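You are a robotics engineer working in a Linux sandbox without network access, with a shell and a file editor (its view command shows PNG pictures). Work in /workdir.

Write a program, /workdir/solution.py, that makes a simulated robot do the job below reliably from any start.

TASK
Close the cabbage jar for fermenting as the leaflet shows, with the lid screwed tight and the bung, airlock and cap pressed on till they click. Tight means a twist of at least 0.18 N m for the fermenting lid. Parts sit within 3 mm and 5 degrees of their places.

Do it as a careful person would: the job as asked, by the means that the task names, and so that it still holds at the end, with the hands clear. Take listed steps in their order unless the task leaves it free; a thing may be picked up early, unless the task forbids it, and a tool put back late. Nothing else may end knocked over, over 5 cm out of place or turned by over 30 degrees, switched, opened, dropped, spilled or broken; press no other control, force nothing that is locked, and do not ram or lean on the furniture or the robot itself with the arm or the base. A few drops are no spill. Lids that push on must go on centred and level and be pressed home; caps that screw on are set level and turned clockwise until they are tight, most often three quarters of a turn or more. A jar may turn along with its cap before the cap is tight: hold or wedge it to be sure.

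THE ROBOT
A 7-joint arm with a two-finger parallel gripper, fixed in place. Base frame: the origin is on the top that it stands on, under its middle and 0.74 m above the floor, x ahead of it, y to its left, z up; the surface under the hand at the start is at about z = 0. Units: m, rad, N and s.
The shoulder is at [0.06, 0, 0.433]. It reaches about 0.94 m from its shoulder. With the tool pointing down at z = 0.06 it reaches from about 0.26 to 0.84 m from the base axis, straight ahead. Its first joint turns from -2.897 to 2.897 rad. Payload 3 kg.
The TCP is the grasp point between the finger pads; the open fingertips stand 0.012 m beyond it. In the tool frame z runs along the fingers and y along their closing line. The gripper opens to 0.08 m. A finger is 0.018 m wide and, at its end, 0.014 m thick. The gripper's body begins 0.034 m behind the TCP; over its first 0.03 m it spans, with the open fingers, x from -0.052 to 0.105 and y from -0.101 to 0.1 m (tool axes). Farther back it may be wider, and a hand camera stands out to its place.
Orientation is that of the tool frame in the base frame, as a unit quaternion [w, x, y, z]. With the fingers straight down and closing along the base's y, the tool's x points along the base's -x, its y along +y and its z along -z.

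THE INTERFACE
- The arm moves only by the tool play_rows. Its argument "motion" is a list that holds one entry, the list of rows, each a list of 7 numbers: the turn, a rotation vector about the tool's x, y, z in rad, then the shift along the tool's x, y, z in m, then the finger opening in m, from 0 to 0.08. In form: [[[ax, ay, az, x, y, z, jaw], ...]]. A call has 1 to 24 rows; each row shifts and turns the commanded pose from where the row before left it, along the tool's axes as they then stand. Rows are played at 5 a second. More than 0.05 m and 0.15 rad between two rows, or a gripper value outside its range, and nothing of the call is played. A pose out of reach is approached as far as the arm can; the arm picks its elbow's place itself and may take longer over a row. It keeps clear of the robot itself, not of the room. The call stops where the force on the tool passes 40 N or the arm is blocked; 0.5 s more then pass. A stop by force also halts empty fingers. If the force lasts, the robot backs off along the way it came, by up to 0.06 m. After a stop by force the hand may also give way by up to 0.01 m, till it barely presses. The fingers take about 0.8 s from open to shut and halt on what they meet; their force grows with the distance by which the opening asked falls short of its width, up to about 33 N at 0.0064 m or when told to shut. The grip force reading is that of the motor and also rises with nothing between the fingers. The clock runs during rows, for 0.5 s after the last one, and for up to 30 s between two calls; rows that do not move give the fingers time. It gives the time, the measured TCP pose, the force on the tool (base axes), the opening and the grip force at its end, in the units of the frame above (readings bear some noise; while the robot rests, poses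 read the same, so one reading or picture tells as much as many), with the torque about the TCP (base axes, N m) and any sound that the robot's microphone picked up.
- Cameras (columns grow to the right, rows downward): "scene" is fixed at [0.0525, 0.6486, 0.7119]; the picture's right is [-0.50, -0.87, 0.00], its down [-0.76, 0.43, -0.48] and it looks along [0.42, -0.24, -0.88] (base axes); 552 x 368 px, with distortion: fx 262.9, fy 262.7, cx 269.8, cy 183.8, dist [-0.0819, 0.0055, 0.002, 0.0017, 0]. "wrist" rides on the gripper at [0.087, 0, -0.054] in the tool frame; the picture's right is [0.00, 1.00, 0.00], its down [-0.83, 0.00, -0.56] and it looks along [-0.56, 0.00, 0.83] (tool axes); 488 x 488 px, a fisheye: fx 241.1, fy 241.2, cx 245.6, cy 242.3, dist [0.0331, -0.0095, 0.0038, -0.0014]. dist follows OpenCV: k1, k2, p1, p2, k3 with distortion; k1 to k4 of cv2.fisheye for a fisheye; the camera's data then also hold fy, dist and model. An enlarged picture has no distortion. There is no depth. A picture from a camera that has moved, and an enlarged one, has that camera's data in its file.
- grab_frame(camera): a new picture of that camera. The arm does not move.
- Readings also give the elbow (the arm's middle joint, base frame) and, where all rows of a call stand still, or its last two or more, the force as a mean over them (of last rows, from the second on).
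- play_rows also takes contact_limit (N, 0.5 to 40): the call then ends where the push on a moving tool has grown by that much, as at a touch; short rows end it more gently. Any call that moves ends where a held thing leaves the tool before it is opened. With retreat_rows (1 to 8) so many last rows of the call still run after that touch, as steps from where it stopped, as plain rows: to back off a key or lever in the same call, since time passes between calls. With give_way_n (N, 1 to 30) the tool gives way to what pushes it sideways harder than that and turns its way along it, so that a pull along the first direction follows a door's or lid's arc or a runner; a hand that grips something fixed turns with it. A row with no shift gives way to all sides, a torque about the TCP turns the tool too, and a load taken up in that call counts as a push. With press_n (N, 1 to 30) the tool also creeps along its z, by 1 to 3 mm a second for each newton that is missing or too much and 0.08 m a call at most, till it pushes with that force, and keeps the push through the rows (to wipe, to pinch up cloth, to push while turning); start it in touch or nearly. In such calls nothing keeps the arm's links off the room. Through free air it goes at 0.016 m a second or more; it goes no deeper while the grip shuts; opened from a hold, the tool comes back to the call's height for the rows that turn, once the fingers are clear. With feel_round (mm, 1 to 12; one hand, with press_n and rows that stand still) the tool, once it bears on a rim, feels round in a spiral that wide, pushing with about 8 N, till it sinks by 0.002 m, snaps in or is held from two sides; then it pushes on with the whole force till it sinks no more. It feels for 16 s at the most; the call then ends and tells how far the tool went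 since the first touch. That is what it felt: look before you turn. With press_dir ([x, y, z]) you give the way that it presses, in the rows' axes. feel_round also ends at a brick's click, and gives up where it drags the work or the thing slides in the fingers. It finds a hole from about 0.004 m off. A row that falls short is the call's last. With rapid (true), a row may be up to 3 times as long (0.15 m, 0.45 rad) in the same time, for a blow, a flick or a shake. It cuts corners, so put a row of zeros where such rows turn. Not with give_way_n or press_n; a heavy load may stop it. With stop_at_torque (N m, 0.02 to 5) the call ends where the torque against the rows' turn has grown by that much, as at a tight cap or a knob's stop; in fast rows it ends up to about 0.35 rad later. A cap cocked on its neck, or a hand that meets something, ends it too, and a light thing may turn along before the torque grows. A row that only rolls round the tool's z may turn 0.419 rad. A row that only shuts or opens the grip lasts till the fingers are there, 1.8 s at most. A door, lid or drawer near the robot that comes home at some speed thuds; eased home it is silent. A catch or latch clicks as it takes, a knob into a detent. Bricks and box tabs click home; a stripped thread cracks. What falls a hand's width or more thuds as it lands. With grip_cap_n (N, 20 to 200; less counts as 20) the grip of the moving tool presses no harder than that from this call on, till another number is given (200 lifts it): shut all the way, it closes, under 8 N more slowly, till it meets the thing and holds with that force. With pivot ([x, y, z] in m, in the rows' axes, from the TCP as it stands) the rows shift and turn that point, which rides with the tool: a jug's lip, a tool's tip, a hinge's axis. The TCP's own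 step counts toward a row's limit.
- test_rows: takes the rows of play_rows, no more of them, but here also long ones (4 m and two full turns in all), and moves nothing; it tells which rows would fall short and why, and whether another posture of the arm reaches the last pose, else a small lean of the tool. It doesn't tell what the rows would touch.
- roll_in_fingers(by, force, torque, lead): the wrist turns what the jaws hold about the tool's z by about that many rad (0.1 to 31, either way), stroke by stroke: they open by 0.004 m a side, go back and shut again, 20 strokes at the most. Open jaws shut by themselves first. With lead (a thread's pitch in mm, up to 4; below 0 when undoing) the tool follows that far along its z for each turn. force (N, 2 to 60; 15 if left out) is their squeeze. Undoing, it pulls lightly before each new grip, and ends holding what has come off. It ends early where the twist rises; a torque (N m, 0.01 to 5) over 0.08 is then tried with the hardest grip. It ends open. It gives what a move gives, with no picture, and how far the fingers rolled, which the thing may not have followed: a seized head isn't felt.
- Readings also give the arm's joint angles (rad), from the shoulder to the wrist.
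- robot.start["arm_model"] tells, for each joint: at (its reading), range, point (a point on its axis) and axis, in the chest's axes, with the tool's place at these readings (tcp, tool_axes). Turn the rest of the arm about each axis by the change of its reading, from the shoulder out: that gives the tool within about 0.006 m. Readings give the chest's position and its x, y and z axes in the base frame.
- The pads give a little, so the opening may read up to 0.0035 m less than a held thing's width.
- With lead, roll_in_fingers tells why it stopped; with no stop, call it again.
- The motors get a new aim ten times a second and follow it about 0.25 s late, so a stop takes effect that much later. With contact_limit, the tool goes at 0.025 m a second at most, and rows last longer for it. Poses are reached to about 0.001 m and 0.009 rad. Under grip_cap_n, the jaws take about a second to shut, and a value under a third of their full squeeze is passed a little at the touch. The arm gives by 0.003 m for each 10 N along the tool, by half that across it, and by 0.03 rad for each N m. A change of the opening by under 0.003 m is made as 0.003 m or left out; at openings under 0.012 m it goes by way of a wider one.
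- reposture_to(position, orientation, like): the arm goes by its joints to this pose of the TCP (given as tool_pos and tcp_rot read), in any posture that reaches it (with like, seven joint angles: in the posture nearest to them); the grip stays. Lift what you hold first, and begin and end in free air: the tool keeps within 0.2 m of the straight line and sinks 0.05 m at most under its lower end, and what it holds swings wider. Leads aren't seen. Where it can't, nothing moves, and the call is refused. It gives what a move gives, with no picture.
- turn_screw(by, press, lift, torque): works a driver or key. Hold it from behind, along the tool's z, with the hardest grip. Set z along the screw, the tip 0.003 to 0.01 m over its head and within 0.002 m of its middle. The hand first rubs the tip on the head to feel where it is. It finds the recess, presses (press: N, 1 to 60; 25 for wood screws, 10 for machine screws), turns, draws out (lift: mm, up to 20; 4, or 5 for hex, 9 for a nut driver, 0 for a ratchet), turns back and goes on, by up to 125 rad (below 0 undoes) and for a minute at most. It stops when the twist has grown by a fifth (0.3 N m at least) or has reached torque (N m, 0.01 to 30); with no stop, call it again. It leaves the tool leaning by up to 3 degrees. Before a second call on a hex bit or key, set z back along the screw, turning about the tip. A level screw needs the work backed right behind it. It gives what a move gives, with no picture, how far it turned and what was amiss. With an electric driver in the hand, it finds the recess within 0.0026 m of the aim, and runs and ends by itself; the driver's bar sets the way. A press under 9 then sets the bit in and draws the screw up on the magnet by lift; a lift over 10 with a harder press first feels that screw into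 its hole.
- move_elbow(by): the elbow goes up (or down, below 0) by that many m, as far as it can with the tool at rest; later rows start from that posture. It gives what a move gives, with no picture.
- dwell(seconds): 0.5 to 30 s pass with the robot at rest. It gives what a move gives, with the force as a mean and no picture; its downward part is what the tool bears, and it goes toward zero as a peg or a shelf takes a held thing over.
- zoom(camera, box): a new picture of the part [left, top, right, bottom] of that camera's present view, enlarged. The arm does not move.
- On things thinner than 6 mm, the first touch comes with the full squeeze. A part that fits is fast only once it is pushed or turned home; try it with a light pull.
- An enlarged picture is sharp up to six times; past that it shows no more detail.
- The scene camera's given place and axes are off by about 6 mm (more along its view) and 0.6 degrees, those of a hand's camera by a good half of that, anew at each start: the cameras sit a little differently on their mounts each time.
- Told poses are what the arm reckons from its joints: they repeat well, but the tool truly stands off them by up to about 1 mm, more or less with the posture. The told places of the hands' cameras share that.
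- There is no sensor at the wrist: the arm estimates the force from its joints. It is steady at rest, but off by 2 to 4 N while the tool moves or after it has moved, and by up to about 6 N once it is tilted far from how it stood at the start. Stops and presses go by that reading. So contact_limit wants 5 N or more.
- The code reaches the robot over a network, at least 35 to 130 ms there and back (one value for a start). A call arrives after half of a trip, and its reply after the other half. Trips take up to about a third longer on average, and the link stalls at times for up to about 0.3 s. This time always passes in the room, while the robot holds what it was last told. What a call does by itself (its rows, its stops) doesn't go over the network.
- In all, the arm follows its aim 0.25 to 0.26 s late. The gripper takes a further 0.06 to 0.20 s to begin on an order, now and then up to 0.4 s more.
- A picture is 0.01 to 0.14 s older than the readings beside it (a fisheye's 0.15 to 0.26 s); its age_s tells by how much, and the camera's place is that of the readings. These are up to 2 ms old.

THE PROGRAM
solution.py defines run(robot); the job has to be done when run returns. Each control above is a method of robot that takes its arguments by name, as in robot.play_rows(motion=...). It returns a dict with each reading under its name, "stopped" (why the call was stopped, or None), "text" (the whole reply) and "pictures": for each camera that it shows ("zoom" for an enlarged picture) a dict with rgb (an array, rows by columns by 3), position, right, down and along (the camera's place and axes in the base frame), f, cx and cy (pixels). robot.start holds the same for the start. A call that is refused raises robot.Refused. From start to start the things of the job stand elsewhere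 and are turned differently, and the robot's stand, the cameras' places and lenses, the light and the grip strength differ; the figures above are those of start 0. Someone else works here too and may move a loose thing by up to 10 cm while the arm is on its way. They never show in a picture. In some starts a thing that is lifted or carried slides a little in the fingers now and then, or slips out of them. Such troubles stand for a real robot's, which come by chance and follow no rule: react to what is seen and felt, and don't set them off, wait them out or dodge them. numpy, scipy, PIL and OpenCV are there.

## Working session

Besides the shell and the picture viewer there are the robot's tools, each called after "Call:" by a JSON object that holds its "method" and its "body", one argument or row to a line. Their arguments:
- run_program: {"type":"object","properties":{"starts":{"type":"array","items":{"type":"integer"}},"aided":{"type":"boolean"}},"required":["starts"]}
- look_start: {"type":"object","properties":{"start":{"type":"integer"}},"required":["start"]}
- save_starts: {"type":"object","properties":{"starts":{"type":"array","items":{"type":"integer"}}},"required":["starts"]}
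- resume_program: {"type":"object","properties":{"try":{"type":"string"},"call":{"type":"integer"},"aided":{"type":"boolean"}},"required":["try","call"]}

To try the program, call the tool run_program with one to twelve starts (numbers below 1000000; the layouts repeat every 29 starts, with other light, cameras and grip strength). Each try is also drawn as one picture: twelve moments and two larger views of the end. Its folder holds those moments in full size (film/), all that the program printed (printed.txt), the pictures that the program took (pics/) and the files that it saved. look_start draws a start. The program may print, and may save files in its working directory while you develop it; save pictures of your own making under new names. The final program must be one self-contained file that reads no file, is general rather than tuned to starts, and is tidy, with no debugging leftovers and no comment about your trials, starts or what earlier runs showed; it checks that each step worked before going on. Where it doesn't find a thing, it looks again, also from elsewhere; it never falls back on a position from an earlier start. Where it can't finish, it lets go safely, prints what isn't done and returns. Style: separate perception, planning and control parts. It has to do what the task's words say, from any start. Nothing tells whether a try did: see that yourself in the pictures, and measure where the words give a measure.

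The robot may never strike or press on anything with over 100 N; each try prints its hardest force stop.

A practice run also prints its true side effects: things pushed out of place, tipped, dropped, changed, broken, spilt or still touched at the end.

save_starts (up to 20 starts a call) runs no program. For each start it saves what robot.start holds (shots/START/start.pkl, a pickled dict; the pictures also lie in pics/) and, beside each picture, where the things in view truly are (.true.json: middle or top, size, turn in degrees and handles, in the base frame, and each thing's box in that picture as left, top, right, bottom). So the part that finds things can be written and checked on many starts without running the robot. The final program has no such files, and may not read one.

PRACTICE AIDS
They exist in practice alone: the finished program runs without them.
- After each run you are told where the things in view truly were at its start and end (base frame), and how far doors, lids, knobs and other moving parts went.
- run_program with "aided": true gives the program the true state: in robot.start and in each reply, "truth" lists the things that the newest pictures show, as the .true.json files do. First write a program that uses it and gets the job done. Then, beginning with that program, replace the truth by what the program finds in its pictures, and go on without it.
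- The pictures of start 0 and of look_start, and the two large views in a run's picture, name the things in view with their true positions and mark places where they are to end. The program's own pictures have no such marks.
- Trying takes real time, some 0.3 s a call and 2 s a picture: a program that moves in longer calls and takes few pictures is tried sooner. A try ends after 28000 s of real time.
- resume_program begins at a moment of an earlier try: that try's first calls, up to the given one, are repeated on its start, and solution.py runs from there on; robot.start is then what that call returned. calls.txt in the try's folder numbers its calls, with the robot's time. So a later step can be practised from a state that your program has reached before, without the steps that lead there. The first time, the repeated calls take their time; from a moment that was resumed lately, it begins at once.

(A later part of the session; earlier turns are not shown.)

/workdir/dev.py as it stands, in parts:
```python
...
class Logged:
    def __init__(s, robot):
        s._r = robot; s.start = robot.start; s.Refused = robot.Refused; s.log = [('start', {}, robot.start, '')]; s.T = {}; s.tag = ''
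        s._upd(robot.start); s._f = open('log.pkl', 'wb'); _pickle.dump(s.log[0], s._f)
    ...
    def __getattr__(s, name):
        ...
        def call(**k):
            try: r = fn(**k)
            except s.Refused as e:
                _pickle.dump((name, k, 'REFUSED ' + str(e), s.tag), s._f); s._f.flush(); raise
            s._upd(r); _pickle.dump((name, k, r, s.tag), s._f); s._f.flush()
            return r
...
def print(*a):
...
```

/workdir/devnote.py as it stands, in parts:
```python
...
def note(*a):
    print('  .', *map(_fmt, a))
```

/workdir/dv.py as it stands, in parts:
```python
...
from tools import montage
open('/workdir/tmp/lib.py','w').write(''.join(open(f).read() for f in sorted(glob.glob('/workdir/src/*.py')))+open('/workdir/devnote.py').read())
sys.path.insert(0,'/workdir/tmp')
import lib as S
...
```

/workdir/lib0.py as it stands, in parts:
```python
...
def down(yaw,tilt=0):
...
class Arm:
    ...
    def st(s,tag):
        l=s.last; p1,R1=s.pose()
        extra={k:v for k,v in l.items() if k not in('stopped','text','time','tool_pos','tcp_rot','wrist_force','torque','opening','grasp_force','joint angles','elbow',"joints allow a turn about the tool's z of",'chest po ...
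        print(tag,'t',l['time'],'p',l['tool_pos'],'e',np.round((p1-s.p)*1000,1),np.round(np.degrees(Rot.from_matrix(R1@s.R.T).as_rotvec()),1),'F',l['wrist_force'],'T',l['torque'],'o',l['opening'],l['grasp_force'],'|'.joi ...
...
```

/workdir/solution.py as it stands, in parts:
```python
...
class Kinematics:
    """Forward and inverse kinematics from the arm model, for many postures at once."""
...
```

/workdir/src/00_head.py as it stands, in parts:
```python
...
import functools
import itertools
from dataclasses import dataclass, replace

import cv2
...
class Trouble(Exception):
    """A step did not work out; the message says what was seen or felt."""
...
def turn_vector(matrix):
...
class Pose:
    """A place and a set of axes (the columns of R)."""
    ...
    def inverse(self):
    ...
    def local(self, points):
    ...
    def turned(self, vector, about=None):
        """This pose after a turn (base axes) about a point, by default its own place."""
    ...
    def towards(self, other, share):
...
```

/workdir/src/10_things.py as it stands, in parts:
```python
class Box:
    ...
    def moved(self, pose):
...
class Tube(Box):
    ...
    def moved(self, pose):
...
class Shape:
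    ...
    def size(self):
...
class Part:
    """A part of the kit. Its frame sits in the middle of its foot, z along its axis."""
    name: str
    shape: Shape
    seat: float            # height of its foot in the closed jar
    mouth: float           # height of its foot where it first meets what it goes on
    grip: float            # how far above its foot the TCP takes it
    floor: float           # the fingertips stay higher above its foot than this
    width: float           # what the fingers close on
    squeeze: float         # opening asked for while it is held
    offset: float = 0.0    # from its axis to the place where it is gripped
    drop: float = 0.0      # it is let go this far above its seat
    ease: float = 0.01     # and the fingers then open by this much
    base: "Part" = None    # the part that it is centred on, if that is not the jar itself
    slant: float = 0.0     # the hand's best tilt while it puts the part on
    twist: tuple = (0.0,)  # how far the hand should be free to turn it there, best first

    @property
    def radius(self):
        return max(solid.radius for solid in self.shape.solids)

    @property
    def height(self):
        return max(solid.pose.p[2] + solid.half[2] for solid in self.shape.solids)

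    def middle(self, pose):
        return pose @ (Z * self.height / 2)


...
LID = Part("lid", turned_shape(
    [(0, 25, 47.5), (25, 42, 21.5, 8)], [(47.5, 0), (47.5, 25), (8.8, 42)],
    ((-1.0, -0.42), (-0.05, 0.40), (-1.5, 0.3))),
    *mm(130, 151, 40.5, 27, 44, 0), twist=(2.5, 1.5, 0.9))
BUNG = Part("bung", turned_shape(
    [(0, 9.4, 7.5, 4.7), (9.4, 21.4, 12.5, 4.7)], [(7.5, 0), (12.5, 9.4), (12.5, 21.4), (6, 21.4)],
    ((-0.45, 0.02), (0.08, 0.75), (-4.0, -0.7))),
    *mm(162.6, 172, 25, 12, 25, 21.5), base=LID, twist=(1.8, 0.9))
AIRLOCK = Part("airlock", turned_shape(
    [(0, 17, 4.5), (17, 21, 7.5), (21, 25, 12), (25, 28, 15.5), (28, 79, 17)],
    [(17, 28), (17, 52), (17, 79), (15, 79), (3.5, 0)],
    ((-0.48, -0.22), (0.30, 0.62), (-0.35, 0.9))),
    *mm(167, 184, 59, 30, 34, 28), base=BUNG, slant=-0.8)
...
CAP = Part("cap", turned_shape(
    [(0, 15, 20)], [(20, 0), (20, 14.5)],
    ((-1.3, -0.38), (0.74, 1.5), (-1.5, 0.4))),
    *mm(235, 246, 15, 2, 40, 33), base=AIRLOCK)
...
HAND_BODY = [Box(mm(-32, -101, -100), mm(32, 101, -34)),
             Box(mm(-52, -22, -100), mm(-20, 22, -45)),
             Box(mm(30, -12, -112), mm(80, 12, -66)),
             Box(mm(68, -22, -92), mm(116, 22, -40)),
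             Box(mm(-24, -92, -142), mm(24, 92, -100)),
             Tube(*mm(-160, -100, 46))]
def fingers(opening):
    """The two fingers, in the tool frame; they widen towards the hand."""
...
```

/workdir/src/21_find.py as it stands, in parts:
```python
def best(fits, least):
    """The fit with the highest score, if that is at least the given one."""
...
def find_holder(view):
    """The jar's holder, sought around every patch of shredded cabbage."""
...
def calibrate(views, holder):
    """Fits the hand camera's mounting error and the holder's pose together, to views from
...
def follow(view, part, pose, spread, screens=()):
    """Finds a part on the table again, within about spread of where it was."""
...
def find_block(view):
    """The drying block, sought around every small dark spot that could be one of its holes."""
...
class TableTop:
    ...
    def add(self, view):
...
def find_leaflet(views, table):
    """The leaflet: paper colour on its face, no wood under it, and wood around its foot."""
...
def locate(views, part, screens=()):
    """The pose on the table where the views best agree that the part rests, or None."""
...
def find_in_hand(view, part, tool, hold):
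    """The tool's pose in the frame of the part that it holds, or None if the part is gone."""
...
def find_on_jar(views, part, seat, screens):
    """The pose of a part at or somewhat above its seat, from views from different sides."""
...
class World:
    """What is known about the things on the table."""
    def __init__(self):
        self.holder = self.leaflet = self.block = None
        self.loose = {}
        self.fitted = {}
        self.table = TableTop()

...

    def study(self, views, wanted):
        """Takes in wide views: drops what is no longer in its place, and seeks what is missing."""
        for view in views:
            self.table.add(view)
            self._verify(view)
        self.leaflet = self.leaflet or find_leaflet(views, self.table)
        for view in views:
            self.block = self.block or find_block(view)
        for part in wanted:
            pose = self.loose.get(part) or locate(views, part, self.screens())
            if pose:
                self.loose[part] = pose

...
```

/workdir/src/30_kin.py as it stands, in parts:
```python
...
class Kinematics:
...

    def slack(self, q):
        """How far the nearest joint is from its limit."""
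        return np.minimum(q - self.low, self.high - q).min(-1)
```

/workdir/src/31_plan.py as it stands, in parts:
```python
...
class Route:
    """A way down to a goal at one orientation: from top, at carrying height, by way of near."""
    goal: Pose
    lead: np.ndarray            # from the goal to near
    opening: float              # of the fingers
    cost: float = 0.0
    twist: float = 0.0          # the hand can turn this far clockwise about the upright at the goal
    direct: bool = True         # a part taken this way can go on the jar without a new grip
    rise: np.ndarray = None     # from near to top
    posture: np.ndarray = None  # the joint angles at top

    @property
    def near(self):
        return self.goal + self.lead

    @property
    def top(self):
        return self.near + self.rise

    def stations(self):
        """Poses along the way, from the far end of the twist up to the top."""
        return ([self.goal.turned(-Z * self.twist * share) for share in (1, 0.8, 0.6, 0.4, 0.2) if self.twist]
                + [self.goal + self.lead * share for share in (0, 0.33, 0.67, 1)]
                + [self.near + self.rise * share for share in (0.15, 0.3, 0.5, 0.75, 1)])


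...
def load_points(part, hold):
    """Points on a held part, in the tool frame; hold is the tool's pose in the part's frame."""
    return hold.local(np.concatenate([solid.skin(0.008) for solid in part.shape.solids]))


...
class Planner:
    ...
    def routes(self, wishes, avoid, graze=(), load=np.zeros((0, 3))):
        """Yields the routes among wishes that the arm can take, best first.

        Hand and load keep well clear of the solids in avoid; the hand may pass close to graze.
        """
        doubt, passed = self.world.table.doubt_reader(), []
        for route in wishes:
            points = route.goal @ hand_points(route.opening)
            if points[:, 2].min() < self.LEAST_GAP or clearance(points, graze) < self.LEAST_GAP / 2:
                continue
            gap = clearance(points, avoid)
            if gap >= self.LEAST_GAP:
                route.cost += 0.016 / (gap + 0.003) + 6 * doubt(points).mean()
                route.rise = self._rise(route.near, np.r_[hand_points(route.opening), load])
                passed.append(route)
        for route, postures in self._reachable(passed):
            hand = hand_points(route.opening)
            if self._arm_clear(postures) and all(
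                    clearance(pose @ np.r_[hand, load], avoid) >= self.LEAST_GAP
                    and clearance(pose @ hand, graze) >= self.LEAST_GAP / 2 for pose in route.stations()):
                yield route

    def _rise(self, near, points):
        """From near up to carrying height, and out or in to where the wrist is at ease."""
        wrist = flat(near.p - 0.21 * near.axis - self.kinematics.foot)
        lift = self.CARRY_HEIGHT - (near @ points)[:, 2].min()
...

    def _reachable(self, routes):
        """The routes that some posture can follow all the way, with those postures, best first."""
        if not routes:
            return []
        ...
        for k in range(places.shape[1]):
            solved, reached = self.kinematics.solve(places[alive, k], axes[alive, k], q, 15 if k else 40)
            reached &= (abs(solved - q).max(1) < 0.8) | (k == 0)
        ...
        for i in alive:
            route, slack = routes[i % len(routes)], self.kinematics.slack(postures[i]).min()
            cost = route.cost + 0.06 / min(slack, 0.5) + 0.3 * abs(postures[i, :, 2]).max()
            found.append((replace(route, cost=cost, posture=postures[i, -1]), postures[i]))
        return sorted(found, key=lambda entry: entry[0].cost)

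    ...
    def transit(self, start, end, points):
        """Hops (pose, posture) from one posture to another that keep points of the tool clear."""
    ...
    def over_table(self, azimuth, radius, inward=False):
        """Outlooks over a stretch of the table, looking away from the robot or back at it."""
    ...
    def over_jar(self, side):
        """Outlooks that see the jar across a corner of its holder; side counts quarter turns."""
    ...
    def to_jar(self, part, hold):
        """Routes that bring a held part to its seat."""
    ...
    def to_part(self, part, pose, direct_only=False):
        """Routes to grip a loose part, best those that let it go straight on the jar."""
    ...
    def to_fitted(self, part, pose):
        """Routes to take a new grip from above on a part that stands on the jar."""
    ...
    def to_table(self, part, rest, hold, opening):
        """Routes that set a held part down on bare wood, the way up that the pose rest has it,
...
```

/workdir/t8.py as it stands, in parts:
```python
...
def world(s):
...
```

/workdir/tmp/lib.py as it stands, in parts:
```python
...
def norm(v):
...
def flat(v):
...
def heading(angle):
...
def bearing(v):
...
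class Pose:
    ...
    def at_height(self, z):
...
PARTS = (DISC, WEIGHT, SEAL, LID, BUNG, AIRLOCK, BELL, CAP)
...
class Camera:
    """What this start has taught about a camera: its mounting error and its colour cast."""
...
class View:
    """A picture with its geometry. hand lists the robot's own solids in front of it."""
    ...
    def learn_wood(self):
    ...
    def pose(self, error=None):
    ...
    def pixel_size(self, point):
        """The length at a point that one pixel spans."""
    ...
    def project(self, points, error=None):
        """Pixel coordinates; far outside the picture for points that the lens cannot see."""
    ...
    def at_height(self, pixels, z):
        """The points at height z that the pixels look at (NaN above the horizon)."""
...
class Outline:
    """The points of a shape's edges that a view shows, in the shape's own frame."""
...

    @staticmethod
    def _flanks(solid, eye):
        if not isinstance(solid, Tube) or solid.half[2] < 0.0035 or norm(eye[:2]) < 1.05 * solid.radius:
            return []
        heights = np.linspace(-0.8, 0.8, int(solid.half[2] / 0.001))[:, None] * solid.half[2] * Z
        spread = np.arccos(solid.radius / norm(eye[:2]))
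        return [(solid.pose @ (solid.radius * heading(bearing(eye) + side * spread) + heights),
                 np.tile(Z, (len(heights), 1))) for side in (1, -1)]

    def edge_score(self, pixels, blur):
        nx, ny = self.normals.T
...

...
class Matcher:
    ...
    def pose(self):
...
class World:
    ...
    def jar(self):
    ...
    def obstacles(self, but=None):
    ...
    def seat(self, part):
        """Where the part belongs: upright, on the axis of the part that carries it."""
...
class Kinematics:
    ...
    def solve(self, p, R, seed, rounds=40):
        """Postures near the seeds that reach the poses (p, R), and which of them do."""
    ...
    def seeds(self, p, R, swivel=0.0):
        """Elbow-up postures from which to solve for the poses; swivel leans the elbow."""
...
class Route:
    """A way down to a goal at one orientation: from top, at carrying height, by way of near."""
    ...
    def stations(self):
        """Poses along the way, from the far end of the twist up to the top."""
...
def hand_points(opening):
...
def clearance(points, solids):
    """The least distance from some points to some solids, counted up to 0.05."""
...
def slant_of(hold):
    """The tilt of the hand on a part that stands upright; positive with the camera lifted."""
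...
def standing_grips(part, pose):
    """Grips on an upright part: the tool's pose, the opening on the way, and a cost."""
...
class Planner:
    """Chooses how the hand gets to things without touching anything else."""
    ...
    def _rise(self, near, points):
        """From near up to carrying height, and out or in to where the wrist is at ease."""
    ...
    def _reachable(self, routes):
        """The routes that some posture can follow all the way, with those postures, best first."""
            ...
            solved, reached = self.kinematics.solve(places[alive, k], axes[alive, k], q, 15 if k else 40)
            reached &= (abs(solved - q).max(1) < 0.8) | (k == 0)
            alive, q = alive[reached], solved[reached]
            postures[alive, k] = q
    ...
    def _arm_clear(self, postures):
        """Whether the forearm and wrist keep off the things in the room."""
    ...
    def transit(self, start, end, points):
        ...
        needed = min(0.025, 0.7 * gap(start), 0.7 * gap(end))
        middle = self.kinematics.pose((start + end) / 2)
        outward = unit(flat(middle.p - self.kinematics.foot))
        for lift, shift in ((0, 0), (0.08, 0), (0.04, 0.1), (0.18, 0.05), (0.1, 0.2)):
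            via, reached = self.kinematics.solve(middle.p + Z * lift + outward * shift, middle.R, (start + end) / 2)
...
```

```bash
cd /workdir; python - <<'E'
p='/workdir/src/31_plan.py'; s=open(p).read()
s=s.replace("            reached &= (abs(solved - q).max(1) < 0.8) | (k == 0)\n","            reached &= ((abs(solved - q).max(1) < 0.8) | (k == 0)) & (abs(solved[:, 2]) < 1.5)\n")
s=s.replace('''        middle = self.kinematics.pose((start + end) / 2)
''','''        height = max(self.kinematics.pose(q).p[2] for q in (start, end))
        middle = self.kinematics.pose((start + end) / 2).at_height(height)
''').replace("((0, 0), (0.08, 0), (0.04, 0.1), (0.18, 0.05), (0.1, 0.2))","((0, 0), (0.04, 0), (0.04, 0.1), (0.14, 0.05), (0.1, 0.2))")
open(p,'w').write(s)
p='/workdir/dv.py'; s=open(p).read()
s=s.replace("open('/workdir/tmp/lib.py','w')","import os,tempfile; _d=tempfile.mkdtemp(dir='/workdir/tmp',prefix='lib'); import atexit,shutil; atexit.register(shutil.rmtree,_d)\nopen(_d+'/lib.py','w')").replace("sys.path.insert(0,'/workdir/tmp')","sys.path.insert(0,_d)")
open(p,'w').write(s)
E
rm -f tmp/lib.py
(timeout 570 python -u t8.py 1 2 5 > tmp/o1.txt 2>&1 &  timeout 570 python -u t8.py 10 11 4 > tmp/o2.txt 2>&1; wait); cat tmp/o1.txt tmp/o2.txt | cut -c1-200
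```

```text
== 1 jar r 0.433 [0, 0, 0]
airlock r0.31 c7.7 t49 sk75 REGRIP [0.43 0.5  0.04] jar c0.4 t-44 tw0.0 1.5s 3.5s
bell    r0.15 c5.1 t49 sk0 REGRIP [0.44 0.49 0.04] jar c0.4 t-0 tw0.0 0.9s 1.7s
== 2 jar r 0.304 [0, 0, 0]
bung    r0.36 c3.1 t-15 sk0  jar c0.9 t-15 tw1.8 1.5s 1.6s
airlock r0.42 c4.8 t10 sk30 REGRIP [0.42 0.27 0.02] jar c0.4 t-44 tw0.0 1.4s 3.8s
bell    r0.19  NO PICK 1.2
== 5 jar r 0.403 [0, 0, 0]
bung    r0.31 c4.1 t57 sk0 REGRIP [-0.2  -0.32  0.03] jar c0.6 t-0 tw1.8 1.2s 2.3s
airlock r0.23 c5.0 t34 sk-15 REGRIP [-0.2  -0.32  0.02] jar c0.4 t-44 tw0.0 1.4s 3.9s
cap     r0.28 c3.5 t7 sk0  jar c0.5 t7 tw0.0 1.3s 1.4s
== 10 jar r 0.252 [60, 60, 60]
er disc r0.28 c3.5 t-30 sk0 REGRIP NOWHERE jar NONE 0.7s 1.1s
weight  r0.55 c2.9 t0 sk0 REGRIP NOWHERE jar NONE 0.7s 1.2s
lid     r0.58 c2.6 t15 sk0  jar c1.7 t15 tw0.9 2.0s 2.3s
bung    r0.25 c3.5 t22 sk0  jar c1.7 t22 tw1.8 1.8s 1.9s
airlock r0.30 c4.3 t-20 sk15 REGRIP [0.08 0.43 0.02] jar c0.5 t-44 tw0.0 1.3s 3.5s
bell    r0.29 c4.4 t7 sk0  jar c1.7 t7 tw0.0 1.2s 1.3s
cap     r0.22 c4.2 t22 sk0  jar c0.8 t22 tw0.0 1.3s 1.4s
== 11 jar r 0.462 [0, 0, 0]
er disc r0.84 c3.5 t22 sk0 REGRIP [0.43 0.2  0.04] jar c0.4 t0 tw0.0 0.7s 1.4s
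airlock r0.41 c5.7 t0 sk-45 REGRIP [0.44 0.15 0.02] jar c0.4 t-44 tw0.0 1.4s 3.8s
== 4 jar r 0.325 [0, 0, 0]
bung    r0.23 c6.4 t40 sk0 REGRIP [0.03 0.49 0.03] jar c1.1 t0 tw1.8 1.4s 2.4s
airlock r0.17 c5.0 t20 sk15 REGRIP [0.03 0.5  0.02] jar c0.4 t-44 tw0.0 1.6s 4.1s
```

```bash
cd /workdir; python - <<'E'
p='/workdir/src/31_plan.py'; s=open(p).read()
s=s.replace("            reached &= ((abs(solved - q).max(1) < 0.8) | (k == 0)) & (abs(solved[:, 2]) < 1.5)\n","            reached &= (abs(solved - q).max(1) < 0.8) | (k == 0)\n")
s=s.replace('''            route, slack = routes[i % len(routes)], self.kinematics.slack(postures[i]).min()
            cost = route.cost + 0.06 / min(slack, 0.5) + 0.3 * abs(postures[i, :, 2]).max()
            found.append((replace(route, cost=cost, posture=postures[i, -1]), postures[i]))
''','''            route, path = routes[i % len(routes)], self.kinematics.facing_forward(postures[i])
            slack = self.kinematics.slack(path).min()
            if slack > 0.03:
                cost = route.cost + 0.06 / min(slack, 0.5) + 0.4 * abs(path[:, 2]).max()
                found.append((replace(route, cost=cost, posture=path[-1]), path))
''')
open(p,'w').write(s)
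p='/workdir/src/30_kin.py'; s=open(p).read()
s=s.replace('''    def slack(''','''    @staticmethod
    def facing_forward(path):
        """The same arm shapes with the shoulder turned half round, if it ends facing backwards."""
        if abs(path[-1, 2]) < np.pi / 2:
            return path
        twin = path * (1, -1, 1, 1, 1, 1, 1)
        twin[:, [0, 2]] -= np.pi * np.sign(path[-1, [0, 2]])
        return twin

    def slack(''')
open(p,'w').write(s)
E
(timeout 570 python -u t8.py 2 5 > tmp/o1.txt 2>&1 &  timeout 570 python -u t8.py 10 > tmp/o2.txt 2>&1; wait); cat tmp/o1.txt tmp/o2.txt | cut -c1-200
```

```text
== 2 jar r 0.304 [0, 0, 0]
bung    r0.36 c3.1 t-15 sk0  jar c0.9 t-15 tw1.8 1.5s 1.6s
airlock r0.42 c4.8 t10 sk30 REGRIP [0.42 0.27 0.02] jar c0.4 t-44 tw0.0 1.4s 3.9s
bell    r0.19  NO PICK 1.3
== 5 jar r 0.403 [0, 0, 0]
bung    r0.31 c4.1 t57 sk0 REGRIP [-0.2  -0.32  0.03] jar c0.6 t-0 tw1.8 1.2s 2.2s
airlock r0.23 c5.0 t34 sk-15 REGRIP [-0.2  -0.32  0.02] jar c0.4 t-44 tw0.0 1.4s 4.0s
cap     r0.28 c3.5 t7 sk0  jar c0.5 t7 tw0.0 1.3s 1.4s
== 10 jar r 0.252 [60, 60, 60]
er disc r0.28 c3.5 t-30 sk0 REGRIP [0.03 0.39 0.04] jar c2.2 t7 tw0.0 0.7s 1.6s
bung    r0.25 c3.6 t22 sk0  jar c1.8 t22 tw1.8 1.8s 1.9s
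airlock r0.30 c4.3 t-20 sk15 REGRIP [0.08 0.43 0.02] jar c0.5 t-44 tw0.0 1.4s 3.6s
bell    r0.29 c4.4 t-15 sk0  jar c1.6 t-15 tw0.0 1.2s 1.3s
cap     r0.22 c4.2 t22 sk0  jar c0.8 t22 tw0.0 1.4s 1.5s
```

```bash
cd /workdir; cat > t12.py <<'E'
from t8 import *
s=int(sys.argv[1]); n=int(sys.argv[2])
w,k=world(s); P=Planner(k,w)
for q in PARTS[:n]: del w.loose[q]; w.fitted[q]=w.seat(q)
p=PARTS[n]; pose=w.loose[p]; print(pose.p,w.holder.p)
avoid=w.obstacles(but=p)+w.jar()
for g,op,c in standing_grips(p,pose):
    pts=g@hand_points(op); gap=clearance(pts,avoid)
    if gap<0.002 or pts[:,2].min()<0.002: continue
    r=Route(g,-0.055*g.axis,op); r.rise=P._rise(r.near,hand_points(op))
    ok=[k.solve(st.p,st.R,np.concatenate([k.seeds(st.p,st.R,sw) for sw in(0,.7,-.7,1.3,-1.3)]),80)[1].any() for st in r.stations()]
    if not ok[0]: continue
    re=P._reachable([r])
    print('yaw %4.0f tilt %3.0f gap %2.0f'%(np.degrees(bearing(g.R[:,0])),np.degrees(slant_of(g)),gap*1000),''.join(str(int(o)) for o in ok),len(re),[P._arm_clear(x[1]) for x in re],[round(1000*clearance(st@hand_points(op),avoid)) for st in r.stations()])
E
python t12.py 2 6
```

```text
[0.236 0.061 0.   ] [0.364 0.004 0.   ]
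yaw   15 tilt   0 gap  7 111111011 0 [] [7, 7, 7, 12, 8, 12, 3, 50, 50]
yaw   15 tilt  -7 gap  2 111100111 0 [] [2, 2, 2, 2, 1, 5, -1, 48, 50]
yaw  135 tilt  15 gap  6 111100111 0 [] [6, 9, 6, 7, 2, 2, 0, 39, 50]
yaw  150 tilt  15 gap  3 111111111 0 [] [3, 8, 7, 7, 3, 7, 3, 42, 50]
yaw  180 tilt  15 gap  3 111111111 0 [] [3, 7, 8, 8, 7, 15, 11, 45, 50]
```

```bash
cd /workdir; python - <<'E'
p='/workdir/src/31_plan.py'; s=open(p).read()
s=s.replace('''                route.rise = self._rise(route.near, np.r_[hand_points(route.opening), load])
                passed.append(route)
''','''                passed += self._rises(route, np.r_[hand_points(route.opening), load])
''')
a=s.index('    def _rise(self'); b=s.index('    def _reachable')
s=s[:a]+'''    def _rises(self, route, points):
        """The route with its ways up to carrying height, out or in to where the wrist is at ease."""
        lift = self.CARRY_HEIGHT - (route.near @ points)[:, 2].min()
        if lift <= 0:
            return [replace(route, rise=np.zeros(3))]
        wrist = flat(route.near.p - 0.21 * route.near.axis - self.kinematics.foot)
        shift = np.clip(norm(wrist), 0.345, 0.74) - norm(wrist)
        ways = [(1, 0)] + [(1.8, 0), (2.2, 0.8), (2.2, -0.8)] * bool(shift > 0.03)
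        return [replace(route, cost=route.cost + 0.2 * (stretch - 1),
                        rise=Z * lift + stretch * shift * heading(bearing(wrist) + swing)) for stretch, swing in ways]

'''+s[b:]
s=s.replace("15 if k else 40","25 if k else 40")
open(p,'w').write(s)
E
(timeout 570 python -u t8.py 2 5 1 > tmp/o1.txt 2>&1 &  timeout 570 python -u t8.py 10 3 4 > tmp/o2.txt 2>&1; wait); cat tmp/o1.txt tmp/o2.txt | cut -c1-200
```

```text
== 2 jar r 0.304 [0, 0, 0]
bung    r0.36 c3.1 t-15 sk0  jar c0.9 t-15 tw1.8 1.7s 1.8s
airlock r0.42 c4.8 t10 sk30 REGRIP [0.42 0.27 0.02] jar c0.4 t-44 tw0.0 1.5s 4.0s
bell    r0.19 c5.6 t15 sk0  jar c0.6 t15 tw0.0 1.4s 1.5s
== 5 jar r 0.403 [0, 0, 0]
bung    r0.31 c4.1 t57 sk0 REGRIP [-0.2  -0.32  0.03] jar c0.6 t-0 tw1.8 1.2s 2.4s
airlock r0.23 c5.0 t34 sk-15 REGRIP [-0.2  -0.32  0.02] jar c0.4 t-44 tw0.0 1.5s 4.1s
== 1 jar r 0.433 [0, 0, 0]
airlock r0.31 c6.1 t-20 sk-60 REGRIP [0.43 0.49 0.02] jar c0.4 t-44 tw0.0 1.4s 4.2s
bell    r0.15 c5.0 t-30 sk0 REGRIP [0.44 0.49 0.04] jar c0.4 t0 tw0.0 0.9s 1.9s
== 10 jar r 0.252 [60, 60, 60]
er disc r0.28 c3.5 t-30 sk0 REGRIP [0.03 0.39 0.04] jar c2.2 t7 tw0.0 0.8s 1.8s
bung    r0.25 c3.4 t7 sk0  jar c2.0 t7 tw0.9 2.7s 3.1s
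airlock r0.30 c4.3 t-20 sk15 REGRIP [0.08 0.43 0.02] jar c0.5 t-44 tw0.0 1.8s 4.1s
bell    r0.29 c4.4 t-15 sk0  jar c1.6 t-15 tw0.0 1.5s 1.6s
cap     r0.22 c4.2 t22 sk0  jar c0.8 t22 tw0.0 1.7s 1.9s
== 3 jar r 0.469 [0, 0, 0]
im seal r0.83 c2.7 t15 sk0  jar c0.4 t15 tw0.0 1.2s 1.2s
airlock r0.32 c3.3 t10 sk-0 REGRIP [0.38 0.39 0.02] jar c0.4 t-44 tw0.0 1.4s 3.9s
bell    r0.12 c4.9 t57 sk0 REGRIP [0.37 0.38 0.04] jar c0.4 t0 tw0.0 0.8s 1.7s
== 4 jar r 0.325 [0, 0, 0]
bung    r0.23 c6.4 t40 sk0 REGRIP [0.03 0.49 0.03] jar c1.1 t0 tw1.8 1.7s 2.8s
airlock r0.17 c4.9 t20 sk15 REGRIP [0.03 0.5  0.02] jar c0.4 t-44 tw0.0 2.2s 4.7s
```

```bash
cd /workdir; cat > src/40_arm.py <<'E'


# ======================================================================================
# Control
# ======================================================================================

class Arm:
    """The robot's motion calls, in terms of poses. Every move starts from the measured pose."""

    def __init__(self, robot):
        self.robot, self.reading = robot, robot.start
        self.jaw = 0.08          # the opening that the rows ask for
        self.clicked = False     # a snap was heard, and no pop after it
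        self.at_rest = True

    @property
    def pose(self):
        quaternion = np.roll(self.reading["tcp_rot"], -1)
        return Pose(self.reading["tool_pos"], Rotation.from_quat(quaternion).as_matrix())

    @property
    def joints(self):
        return np.array(self.reading["joint angles"])

    @property
    def opening(self):
        return self.reading["opening"]

    def _read(self, reply):
        self.reading, self.at_rest = reply, False
        for sound in re.findall("snap|click|pop", str(reply.get("heard"))):
            self.clicked = sound != "pop"
        return reply["stopped"]

    def _row(self, start, end):
        return [*turn_vector(start.R.T @ end.R).tolist(), *start.local(end.p).tolist(), float(self.jaw)]

    def _rows(self, goal, step):
        start = self.pose
        shift, angle = start.gap(goal)
        shares = np.linspace(0, 1, 2 + int(max(shift / step, angle / 0.14)))
        poses = [start.towards(goal, share) for share in shares]
        return [self._row(*pair) for pair in zip(poses, poses[1:])]

    def _still(self, count):
        return [self._row(Pose(), Pose())] * count

    def _play(self, rows, **options):
        """Plays rows; returns why they were stopped, if they were."""
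        for first in range(0, len(rows), 24):
            stopped = self._read(self.robot.play_rows(motion=[rows[first:first + 24]], **options))
            if stopped:
                return stopped
        return None

    def rest(self):
        if not self.at_rest:
            self._read(self.robot.dwell(seconds=0.5))
            self.at_rest = True

    def can_follow(self, poses):
        rows = [self._row(*pair) for pair in zip([self.pose] + poses, poses)]
        text = self.robot.test_rows(motion=[rows])["text"]
        if "every row is in reach" not in text: note("test_rows", text)
        return "every row is in reach" in text

    def jump(self, pose, posture):
        """Goes by the joints, through free air. Returns False if the robot finds no way."""
        try:
            stopped = self._read(self.robot.reposture_to(
                position=pose.p.tolist(), like=posture.tolist(),
                orientation=np.roll(Rotation.from_matrix(pose.R).as_quat(), 1).tolist()))
        except self.robot.Refused as e:
            note("refused", pose.p, str(e))
            return False
        if stopped:
            raise Trouble(f"the arm stopped on its way ({stopped})")
        return True

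    def move(self, goal, step=0.03):
        stopped = self._play(self._rows(goal, step))
        if stopped or self.pose.gap(goal)[0] > 0.01:
            raise Trouble(f"the hand did not get where it was sent ({stopped or 'out of reach'})")

    def feel(self, goal, limit):
        """Moves slowly until the goal or a touch. Returns whether it was stopped."""
        return bool(self._play(self._rows(goal, 0.01), contact_limit=limit))

    def grip(self, opening):
        self.jaw = opening
        self._play(self._still(1))

    def _downward(self, force):
        return {"press_n": force, "press_dir": (-self.pose.R[2]).tolist()}

    def press(self, force, **options):
        self._play(self._still(8), **self._downward(force), **options)

    def twist(self, angle, centre, step, press, torque):
        """Turns clockwise about the upright through centre while pressing down.

        Returns the angle turned and whether the torque stopped it.
        """
        start, count = self.pose, int(np.ceil(angle / step))
        rows = [self._row(start, start.turned(-Z * angle / count, centre))] * count
        stopped = self._play(rows, stop_at_torque=torque, **self._downward(press))
        return start.gap(self.pose)[1], bool(stopped)


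class Eyes:
    """Takes pictures and wraps them as views."""

    def __init__(self, robot, arm):
        self.robot, self.arm = robot, arm
        self.cameras = {"wrist": Camera(), "scene": Camera()}
        self.first = {name: self._wide_view(name, robot.start["pictures"][name]) for name in self.cameras}
        self.mount = arm.pose.inverse() @ self.first["wrist"].told

    def _view(self, name, picture):
        body = HAND_BODY[:2] if name == "wrist" else HAND_BODY
        hand = [solid.moved(self.arm.pose) for solid in body + fingers(self.arm.opening)]
        return View(picture, self.cameras[name], hand)

    def _wide_view(self, name, picture):
        view = self._view(name, picture)
        view.learn_wood()
        return view

    def wide(self, name="wrist"):
        self.arm.rest()
        return self._wide_view(name, self.robot.grab_frame(camera=name)["pictures"][name])

    def close(self, point, radius):
        """An enlarged view from the hand of everything within radius of a point."""
        self.arm.rest()
        lens = copy.copy(self.first["wrist"])
        lens.told = self.arm.pose @ self.mount
        half = np.clip(radius / lens.pixel_size(point), lens.size[0] / 12, lens.size[0] / 3)
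        middle = np.clip(lens.project(point), half, lens.size - half)
        box = np.r_[middle - half, middle + half].round().astype(int).tolist()
        return self._view("wrist", self.robot.zoom(camera="wrist", box=box)["pictures"]["zoom"])
E
cat > src/50_job.py <<'E'


@dataclass
class Load:
    """What the fingers hold."""
    part: Part
    hold: Pose      # the tool's pose in the part's frame
    rest: Pose      # the way that the part rests on the table
    opening: float  # at which the fingers let it go
    width: float    # the opening as it read when the grip was taken


class Handler:
    """Moves the hand about, finds loose parts, picks them up and puts them down."""

    def __init__(self, robot):
        self.arm, self.world = Arm(robot), World()
        self.eyes = Eyes(robot, self.arm)
        self.planner = Planner(Kinematics(robot.start), self.world)
        self.route = None
        self.load = None

    def enter(self, routes):
        """Goes to the top of the first route that the robot confirms, and returns that route."""
        self.leave()
        points = hand_points(round(self.arm.opening, 2))
        if self.load:
            points = np.r_[points, load_points(self.load.part, self.load.hold)]
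        for route in itertools.islice(routes, 10):
            note("route", route)
            hops = self.planner.transit(self.arm.joints, route.posture, points)
            if hops and all(self.arm.jump(*hop) for hop in hops):
                if not route.lead.any() or self.arm.can_follow(route.stations()[-2::-1]):
                    return route
        raise Trouble("the hand finds no clear way")

    def descend(self, route):
        self.route = route
        if not self.load:
            self.arm.jaw = route.opening
        self.arm.move(route.near + 0.15 * route.rise)
        self.arm.move(route.near)

    def leave(self):
        """Goes back up the present route, from wherever on it the hand is."""
        route = self.route
        if route:
            here = self.arm.pose
            below_near = route.near.p[2] - here.p[2]
            if below_near > 0.002:
                self.arm.move(here + route.lead * below_near / route.lead[2], step=0.015)
            self.arm.move(Pose(route.top.p, here.R))
            self.route = None

    def wanted(self):
        return [part for part in PARTS
                if part not in self.world.fitted and not (self.load and self.load.part is part)]

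    def look_from(self, routes):
        """A wide view from the best of some outlooks, as a list; empty if none can be reached."""
        try:
            self.enter(routes)
        except Trouble:
            return []
        return [self.eyes.wide()]

    def seek(self, part):
        """The pose of a loose part; if that is not known, looks from more and more places."""
        azimuth = bearing(self.world.last_seen.get(part, self.world.holder).p - self.planner.kinematics.foot)
        outlooks = [(0, 0.42, False), (0, 0.42, True), (0.5, 0.6, False), (-0.5, 0.6, False)]
        outlooks += [(swing, 0.42, inward) for swing in (0.7, -0.7, 1.4, -1.4, -2.1) for inward in (True, False)]
        views = []
        for swing, radius, inward in outlooks:
            if part not in self.world.loose:
                views = views[-1:] + self.look_from(self.planner.over_table(azimuth + swing, radius, inward))
                self.world.study(views, self.wanted())
        if part not in self.world.loose:
            raise Trouble(f"the {part.name} is nowhere to be seen")
        return self.world.loose[part]

    def take(self, part):
        """Picks a part up. Returns whether it is held so that it can go on the jar."""
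        for _ in range(6):
            pose = self.seek(part)
            route = self.enter(self.planner.to_part(part, pose))
            if self.world.study([self.eyes.wide()], self.wanted()):
                continue
            self.descend(route)
            seen = self.world.look_again(self.eyes.close(part.middle(pose), part.shape.size / 2 + 0.03), part)
            if seen:
                hold = pose.inverse() @ route.goal
                shift, angle = route.goal.gap(seen @ hold)
                note("correction", shift, angle, route.gap)
                if shift + 0.1 * angle < min(0.008, 0.001 + route.gap / 2):
                    self.route = replace(route, goal=seen @ hold)
                    self.close_on(part, seen)
                    del self.world.loose[part]
                    self.leave()
                    return route.direct
        raise Trouble(f"the {part.name} is never where it was last seen")

    def close_on(self, part, pose):
        """Goes down the last stretch of the present route and shuts the fingers on a part."""
        route = self.route
        self.arm.move(route.goal + 0.6 * route.lead)
        if any(self.arm.feel(route.goal + share * route.lead, 9) for share in (0.15, 0)):
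            raise Trouble(f"the hand touched something on its way to the {part.name}")
        self.arm.grip(part.squeeze)
        note("gripped", part.name, self.arm.opening, self.arm.reading["grasp_force"], self.arm.pose.p - route.goal.p)
        if not part.width - 0.0045 < self.arm.opening < route.opening - 0.005:
            raise Trouble(f"the fingers shut to {1000 * self.arm.opening:.0f} mm, which is not the {part.name}")
        rest = Pose() if pose.lean < 1 else pose
        self.load = Load(part, pose.inverse() @ route.goal, rest, route.opening, self.arm.opening)

    def check_hold(self):
        """Measures how the part sits in the fingers now."""
        load, tool = self.load, self.arm.pose
        view = self.eyes.close(load.part.middle(tool @ load.hold.inverse()), load.part.shape.size / 2 + 0.025)
        hold = find_in_hand(view, load.part, self.arm.pose, load.hold)
        if hold is None:
            raise Trouble(f"the {load.part.name} does not show between the fingers")
        load.hold = hold

    def let_go(self, opening):
        self.arm.grip(opening)
        self.load = None

    def put_down(self):
        """Sets the held part down where it is easy to take again."""
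        load = self.load
        route = self.enter(self.planner.to_table(load.part, load.rest, load.hold, load.opening))
        pose = route.goal @ load.hold.inverse()
        self.descend(route)
        if pose.lean < 1:
            self.check_hold()
        self.arm.feel(pose @ load.hold + 0.0005 * -Z, 6)
        self.let_go(load.opening)
        self.world.loose[load.part] = pose
        self.leave()


# ======================================================================================
# The job
# ======================================================================================

class Job(Handler):
    """Builds the jar up part by part."""

    ATTEMPTS = 5
    NUDGES = [0 * X] + [reach * heading(yaw) for reach in (0.001, 0.002) for yaw in np.arange(4) * np.pi / 2 + reach * 800]

    def survey(self):
        """Finds the jar, sets the hand camera right on its holder, and looks over the table."""
        foot, views = self.planner.kinematics.foot, [self.eyes.first["wrist"]]
        fit = find_holder(views[0]) or find_holder(self.eyes.first["scene"])
        azimuth = bearing(self.arm.pose.p - foot)
        for stop in sorted(np.arange(-2.1, 2.2, 0.6), key=lambda angle: abs(angle - azimuth)):
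            if not fit:
                fit = best([find_holder(view) for view in self.look_from(self.planner.over_table(stop, 0.42))], 0)
        if not fit:
            raise Trouble("the jar is nowhere to be seen")
        self.world.holder = fit.pose
        azimuth = bearing(fit.pose.p - foot)
        for swing, radius in ((0.9, 0.42), (0.4, 0.55), (-1.5, 0.42), (-0.85, 0.42), (-0.2, 0.42)):
            views += self.look_from(self.planner.over_table(azimuth + swing, radius))
        fit = best([find_holder(view) for view in views[-2:]], 0) or fit
        self.world.holder = fit.pose
        for _ in range(2):
            holder = calibrate(self.jar_views((1, 0, -1), self.world.holder.p + 0.04 * Z, 0.13), self.world.holder)
            if holder:
                self.world.holder = holder
                note("holder", holder, self.eyes.cameras["wrist"].error)
                self.world.study(views, PARTS)
                return
        raise Trouble("the views of the jar's holder do not agree")

    def jar_views(self, sides, point, radius):
        views = []
        for side in sides:
            self.enter(self.planner.over_jar(side))
            views.append(self.eyes.close(point, radius))
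        return views

    def fetch(self, part):
        for _ in range(3):
            if self.take(part):
                return
            self.put_down()
        raise Trouble(f"there is no grip on the {part.name} that fits the jar")

    def insert(self, part):
        """Lowers the held part on to its seat."""
        route = self.enter(self.planner.to_jar(part, self.load.hold))
        seated = route.goal @ self.load.hold.inverse()
        self.descend(route)
        self.arm.clicked = False
        for nudge in self.NUDGES:
            self.check_hold()
            goal = (seated + nudge) @ self.load.hold
            for gap in (0.01, 0.006, 0.0025):
                self.arm.move(goal + Z * (part.mouth + gap - seated.p[2]))
            note("at mouth", self.arm.pose.p - goal.p, self.arm.pose.gap(goal)[1])
            for push in (lambda: self.arm.feel(goal, 6), lambda: self.arm.feel(goal, 6),
                         lambda: part is BUNG and self.arm.press(8, feel_round=3)):
                push()
                note("lowered", self.arm.pose.p - goal.p, self.arm.reading["wrist_force"], self.arm.clicked)
                if self.arm.pose.p[2] - goal.p[2] < part.play:
                    self.route = replace(route, goal=goal)
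                    self.world.fitted[part] = seated
                    return
            self.arm.move(self.arm.pose.at_height(route.near.p[2]), step=0.01)
        raise Trouble(f"the {part.name} does not go on")

    def take_fitted(self, part):
        """Takes a new grip from above on a part that is on the jar."""
        pose = self.world.fitted[part]
        self.descend(self.enter(self.planner.to_fitted(part, pose)))
        self.close_on(part, pose)

    def grip_again(self, part):
        """Opens the fingers, turns back to where the twist began and shuts them again."""
        goal = self.route.goal.at_height(self.arm.pose.p[2])
        load = self.load
        self.let_go(part.width + 0.016)
        self.arm.move(goal + 0.002 * Z)
        self.arm.move(goal)
        self.arm.grip(part.squeeze)
        if abs(self.arm.opening - part.width) > 0.0045:
            raise Trouble(f"the fingers missed the {part.name}")
        self.load = load

    def screw_tight(self):
        """Turns the lid until the torque stops it, and stops it again at once on a new grip."""
        centre, total, was_stopped = self.world.seat(LID).p, 0.0, False
        while total < 18:
            angle, stopped = self.arm.twist(self.route.twist, centre, 0.04 if was_stopped else 0.1, 6, 0.4)
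            note("twist", angle, stopped, self.arm.pose.p, self.arm.reading["torque"])
            if stopped and was_stopped and angle < 0.35:
                return
            total, was_stopped = total + max(angle, 0.3), stopped
            self.grip_again(LID)
        raise Trouble("the lid turns without getting tight")

    def press_home(self, part):
        """Presses ever harder until the click; the bung is also turned under a light push."""
        for force in (10, 15, 20, 25, 30):
            if not self.arm.clicked:
                self.arm.press(force)
                note("pressed", force, self.arm.pose.p - self.route.goal.p, self.arm.reading["wrist_force"], self.arm.clicked)
            if part is BUNG and force in (15, 30):
                self.turn_to_click(part)
        if not self.arm.clicked:
            raise Trouble(f"the {part.name} does not click")

    def turn_to_click(self, part):
        left = self.route.twist - self.route.goal.gap(self.arm.pose)[1]
        for _ in range(8):
            if self.arm.clicked:
                return
            if left < 0.25:
                self.grip_again(part)
                left = self.route.twist
            left -= self.arm.twist(0.28, self.world.seat(part).p, 0.07, 9, 0.4)[0]
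            note("turned", left, self.arm.pose.p - self.route.goal.p, self.arm.reading["torque"], self.arm.clicked)

    def inspect(self, part):
        """Looks at a part on the jar from two sides, and files it as fitted, loose or lost.
        Returns whether it sits where it should."""
        self.world.fitted.pop(part, None)
        seat, screens = self.world.seat(part), self.world.covers(part)
        views = self.jar_views((1, -1), part.middle(seat), part.shape.size / 2 + 0.03)
        pose = find_on_jar(views, part, seat, screens)
        if pose is None:
            return False
        off, high = norm(flat(pose.p - seat.p)), pose.p[2] - seat.p[2]
        if off < 0.003 and pose.lean < 0.08 and high < part.play:
            self.world.fitted[part] = pose
            return high < 0.0028
        self.world.loose[part] = pose
        return False

    def put_on(self, part):
        """One attempt at a step of the leaflet."""
        if part in self.world.fitted:
            self.take_fitted(part)
        else:
            self.fetch(part)
            self.insert(part)
            if part is AIRLOCK and not self.arm.clicked:
                self.let_go(part.width + part.ease)
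                self.take_fitted(part)
        if part is LID:
            self.screw_tight()
        elif part in (BUNG, AIRLOCK, CAP):
            self.press_home(part)
        self.let_go(part.width + part.ease)
        if not self.inspect(part):
            raise Trouble(f"the {part.name} does not sit right")

    def recover(self, part):
        """Gets the hand empty and up after a mishap, and finds out if the part is on the jar."""
        holding = self.load and self.arm.opening > self.load.width - 0.002
        if holding and part not in self.world.fitted:
            self.put_down()
            return
        had_it = self.load is not None
        self.let_go(max(self.arm.jaw, part.width + part.ease))
        self.leave()
        if had_it:
            self.inspect(part)

    def complete(self, part):
        for _ in range(self.ATTEMPTS):
            try:
                self.put_on(part)
                return
            except Trouble as trouble:
                print(f"{part.name}: {trouble}")
                self.recover(part)
        raise Trouble(f"the {part.name} could not be put on")


def run(robot):
    job, todo = Job(robot), list(PARTS)
    try:
        job.survey()
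        while todo:
            note("=====", todo[0].name)
            job.complete(todo[0])
            todo.pop(0)
        print("The jar is closed.")
    except Trouble as trouble:
        print(f"Stopped: {trouble}. Not done: {', '.join(part.name for part in todo)}.")
E
python - <<'E'
p='/workdir/src/00_head.py'; s=open(p).read()
s=s.replace("import itertools\n","import itertools\nimport re\n")
open(p,'w').write(s)
p='/workdir/src/10_things.py'; s=open(p).read()
s=s.replace("    drop: float","    play: float = 0.004    # before it is made fast, it may stand this high above its seat\n    drop: float")
s=s.replace("twist=(2.5, 1.5, 0.9)","play=0.0105, twist=(2.5, 1.5, 0.9)")
open(p,'w').write(s)
p='/workdir/src/31_plan.py'; s=open(p).read()
s=s.replace("    rise: np.ndarray = None ","    gap: float = 0.0            # between the hand at the goal and the nearest obstacle\n    rise: np.ndarray = None ")
s=s.replace('''            gap = clearance(points, avoid)
            if gap >= self.LEAST_GAP:
                route.cost += 0.016 / (gap + 0.003)''','''            route.gap = clearance(points, avoid)
            if route.gap >= self.LEAST_GAP:
                route.cost += 0.016 / (route.gap + 0.003)''')
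open(p,'w').write(s)
p='/workdir/src/21_find.py'; s=open(p).read()
a=s.index('    def study(self')
s=s[:a]+'''    def covers(self, part):
        """The solids that can hide a part on the jar."""
        return []

    def study(self, views, wanted):
        """Takes in wide views: drops what is no longer in its place, and seeks what is missing.
        Returns whether any part turned out to be elsewhere."""
        before = dict(self.loose)
        for view in views:
            self.table.add(view)
            self._verify(view)
        self.leaflet = self.leaflet or find_leaflet(views, self.table)
        for view in views:
            self.block = self.block or find_block(view)
        for part in wanted:
            pose = self.loose.get(part) or locate(views, part, self.screens())
            if pose:
                self.loose[part] = self.last_seen[part] = pose
        return before != self.loose

    def _verify(self, view):
        for part, pose in list(self.loose.items()):
            screens = self.obstacles(but=part) + self.jar()
            if (pose.p[2] < 0.05 and view.pixel_size(pose.p) < 0.0026
                    and Outline(view, part.shape, pose, screens).share > 0.8):
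                fit = follow(view, part, pose, 0.003, screens)
                if fit.score < 0.35:
                    note("gone", part.name, fit)
                    del self.loose[part]

    def look_again(self, view, part):
        """The exact pose of a loose part from a close view, or None if it is no longer there."""
        pose = self.loose.pop(part)
        guesses = [pose] + [pose.turned(Z * np.pi, part.middle(pose))] * bool(pose.lean > 1)
        fits = [follow(view, part, guess, 0.005, self.screens()) for guess in guesses]
        note("close look", part.name, *fits)
        fit = best(fits, 0.4)
        if fit:
            self.loose[part] = fit.pose
        return fit and fit.pose
'''
s=s.replace("        self.loose = {}\n","        self.loose, self.last_seen = {}, {}\n")
open(p,'w').write(s)
E
cat > devrun.py <<'E'

_run = run
def run(robot):
    import traceback, time
    robot = Logged(robot)
    globals()['_R'] = robot
    try: _run(robot)
    except Exception:
        print(traceback.format_exc()); _b.print('CRASH', traceback.format_exc()[-600:])
    _b.print(*[l.strip() for l in open('dev.txt') if not l.startswith('  .')][-6:], sep='\n')
E
cat > build.sh <<'E'
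#!/bin/bash
cd /workdir
if [ "$1" = final ]; then python strip.py > solution.py; else cat src/*.py dev.py devnote.py $1 devrun.py > solution.py; fi
python -c "import solution"
E
chmod +x build.sh
python - <<'E'
p='/workdir/devnote.py'; s=open(p).read()
s=s.replace("    print('  .', *map(_fmt, a))","    R = globals().get('_R')\n    if R: R.tag = ' '.join(map(_fmt, a[:2]))\n    print('  .', R.n if R else '', *map(_fmt, a))")
open(p,'w').write(s)
p='/workdir/dev.py'; s=open(p).read()
s=s.replace("s.tag = ''","s.tag = ''; s.n = 0").replace("            try: r = fn(**k)","            s.n += 1\n            try: r = fn(**k)")
open(p,'w').write(s)
E
./build.sh; wc -l solution.py
```

```text
1785 solution.py
```

Call:
{"method": "run_program", "body": {
  "starts": [13],
  "aided": true
}}

```text
start 13: the program ran to its end; ended at 178 s after 123 calls; force stops 0; side effects: none; picture: runs/034_start13/film.png
truly, at the start (base frame, m): follower disc middle [0.487, -0.353, 0.025], turned -88.0 degrees; stoneware weight middle [0.778, -0.138, 0.02], turned -135.0 degrees; rim seal middle [0.526, -0.121, 0.006], turned 115.0 degrees; airlock bell middle [0.191, -0.236, 0.016], turned 126.0 degrees; fermenting lid middle [0.65, -0.352, 0.021], turned 87.0 degrees; rubber bung middle [0.126, -0.364, 0.011], turned -21.0 degrees; airlock middle [0.181, -0.357, 0.017], turned -150.0 degrees; airlock cap middle [-0.069, -0.36, 0.008], turned 46.0 degrees
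truly, at the end (base frame, m): follower disc middle [0.356, -0.249, 0.119], turned 104.0 degrees; stoneware weight middle [0.356, -0.249, 0.119], turned -82.0 degrees; rim seal middle [0.526, -0.121, 0.006], turned 115.0 degrees; airlock bell middle [0.191, -0.236, 0.016], turned 126.0 degrees; fermenting lid middle [0.65, -0.352, 0.021], turned 87.0 degrees; rubber bung middle [0.126, -0.364, 0.011], turned -21.0 degrees; airlock middle [0.181, -0.357, 0.017], turned -150.0 degrees; airlock cap middle [-0.069, -0.36, 0.008], turned 46.0 degrees; cabbage jar middle [0.359, -0.255, 0.079], turned 179.0 degrees; leaflet middle [0.346, -0.537, 0.133], turned 175.0 degrees
weight: the weight does not sit right
weight: the hand finds no clear way
weight: the hand finds no clear way
weight: the hand finds no clear way
weight: the hand finds no clear way
Stopped: the weight could not be put on. Not done: weight, rim seal, lid, bung, airlock, bell, cap.
```

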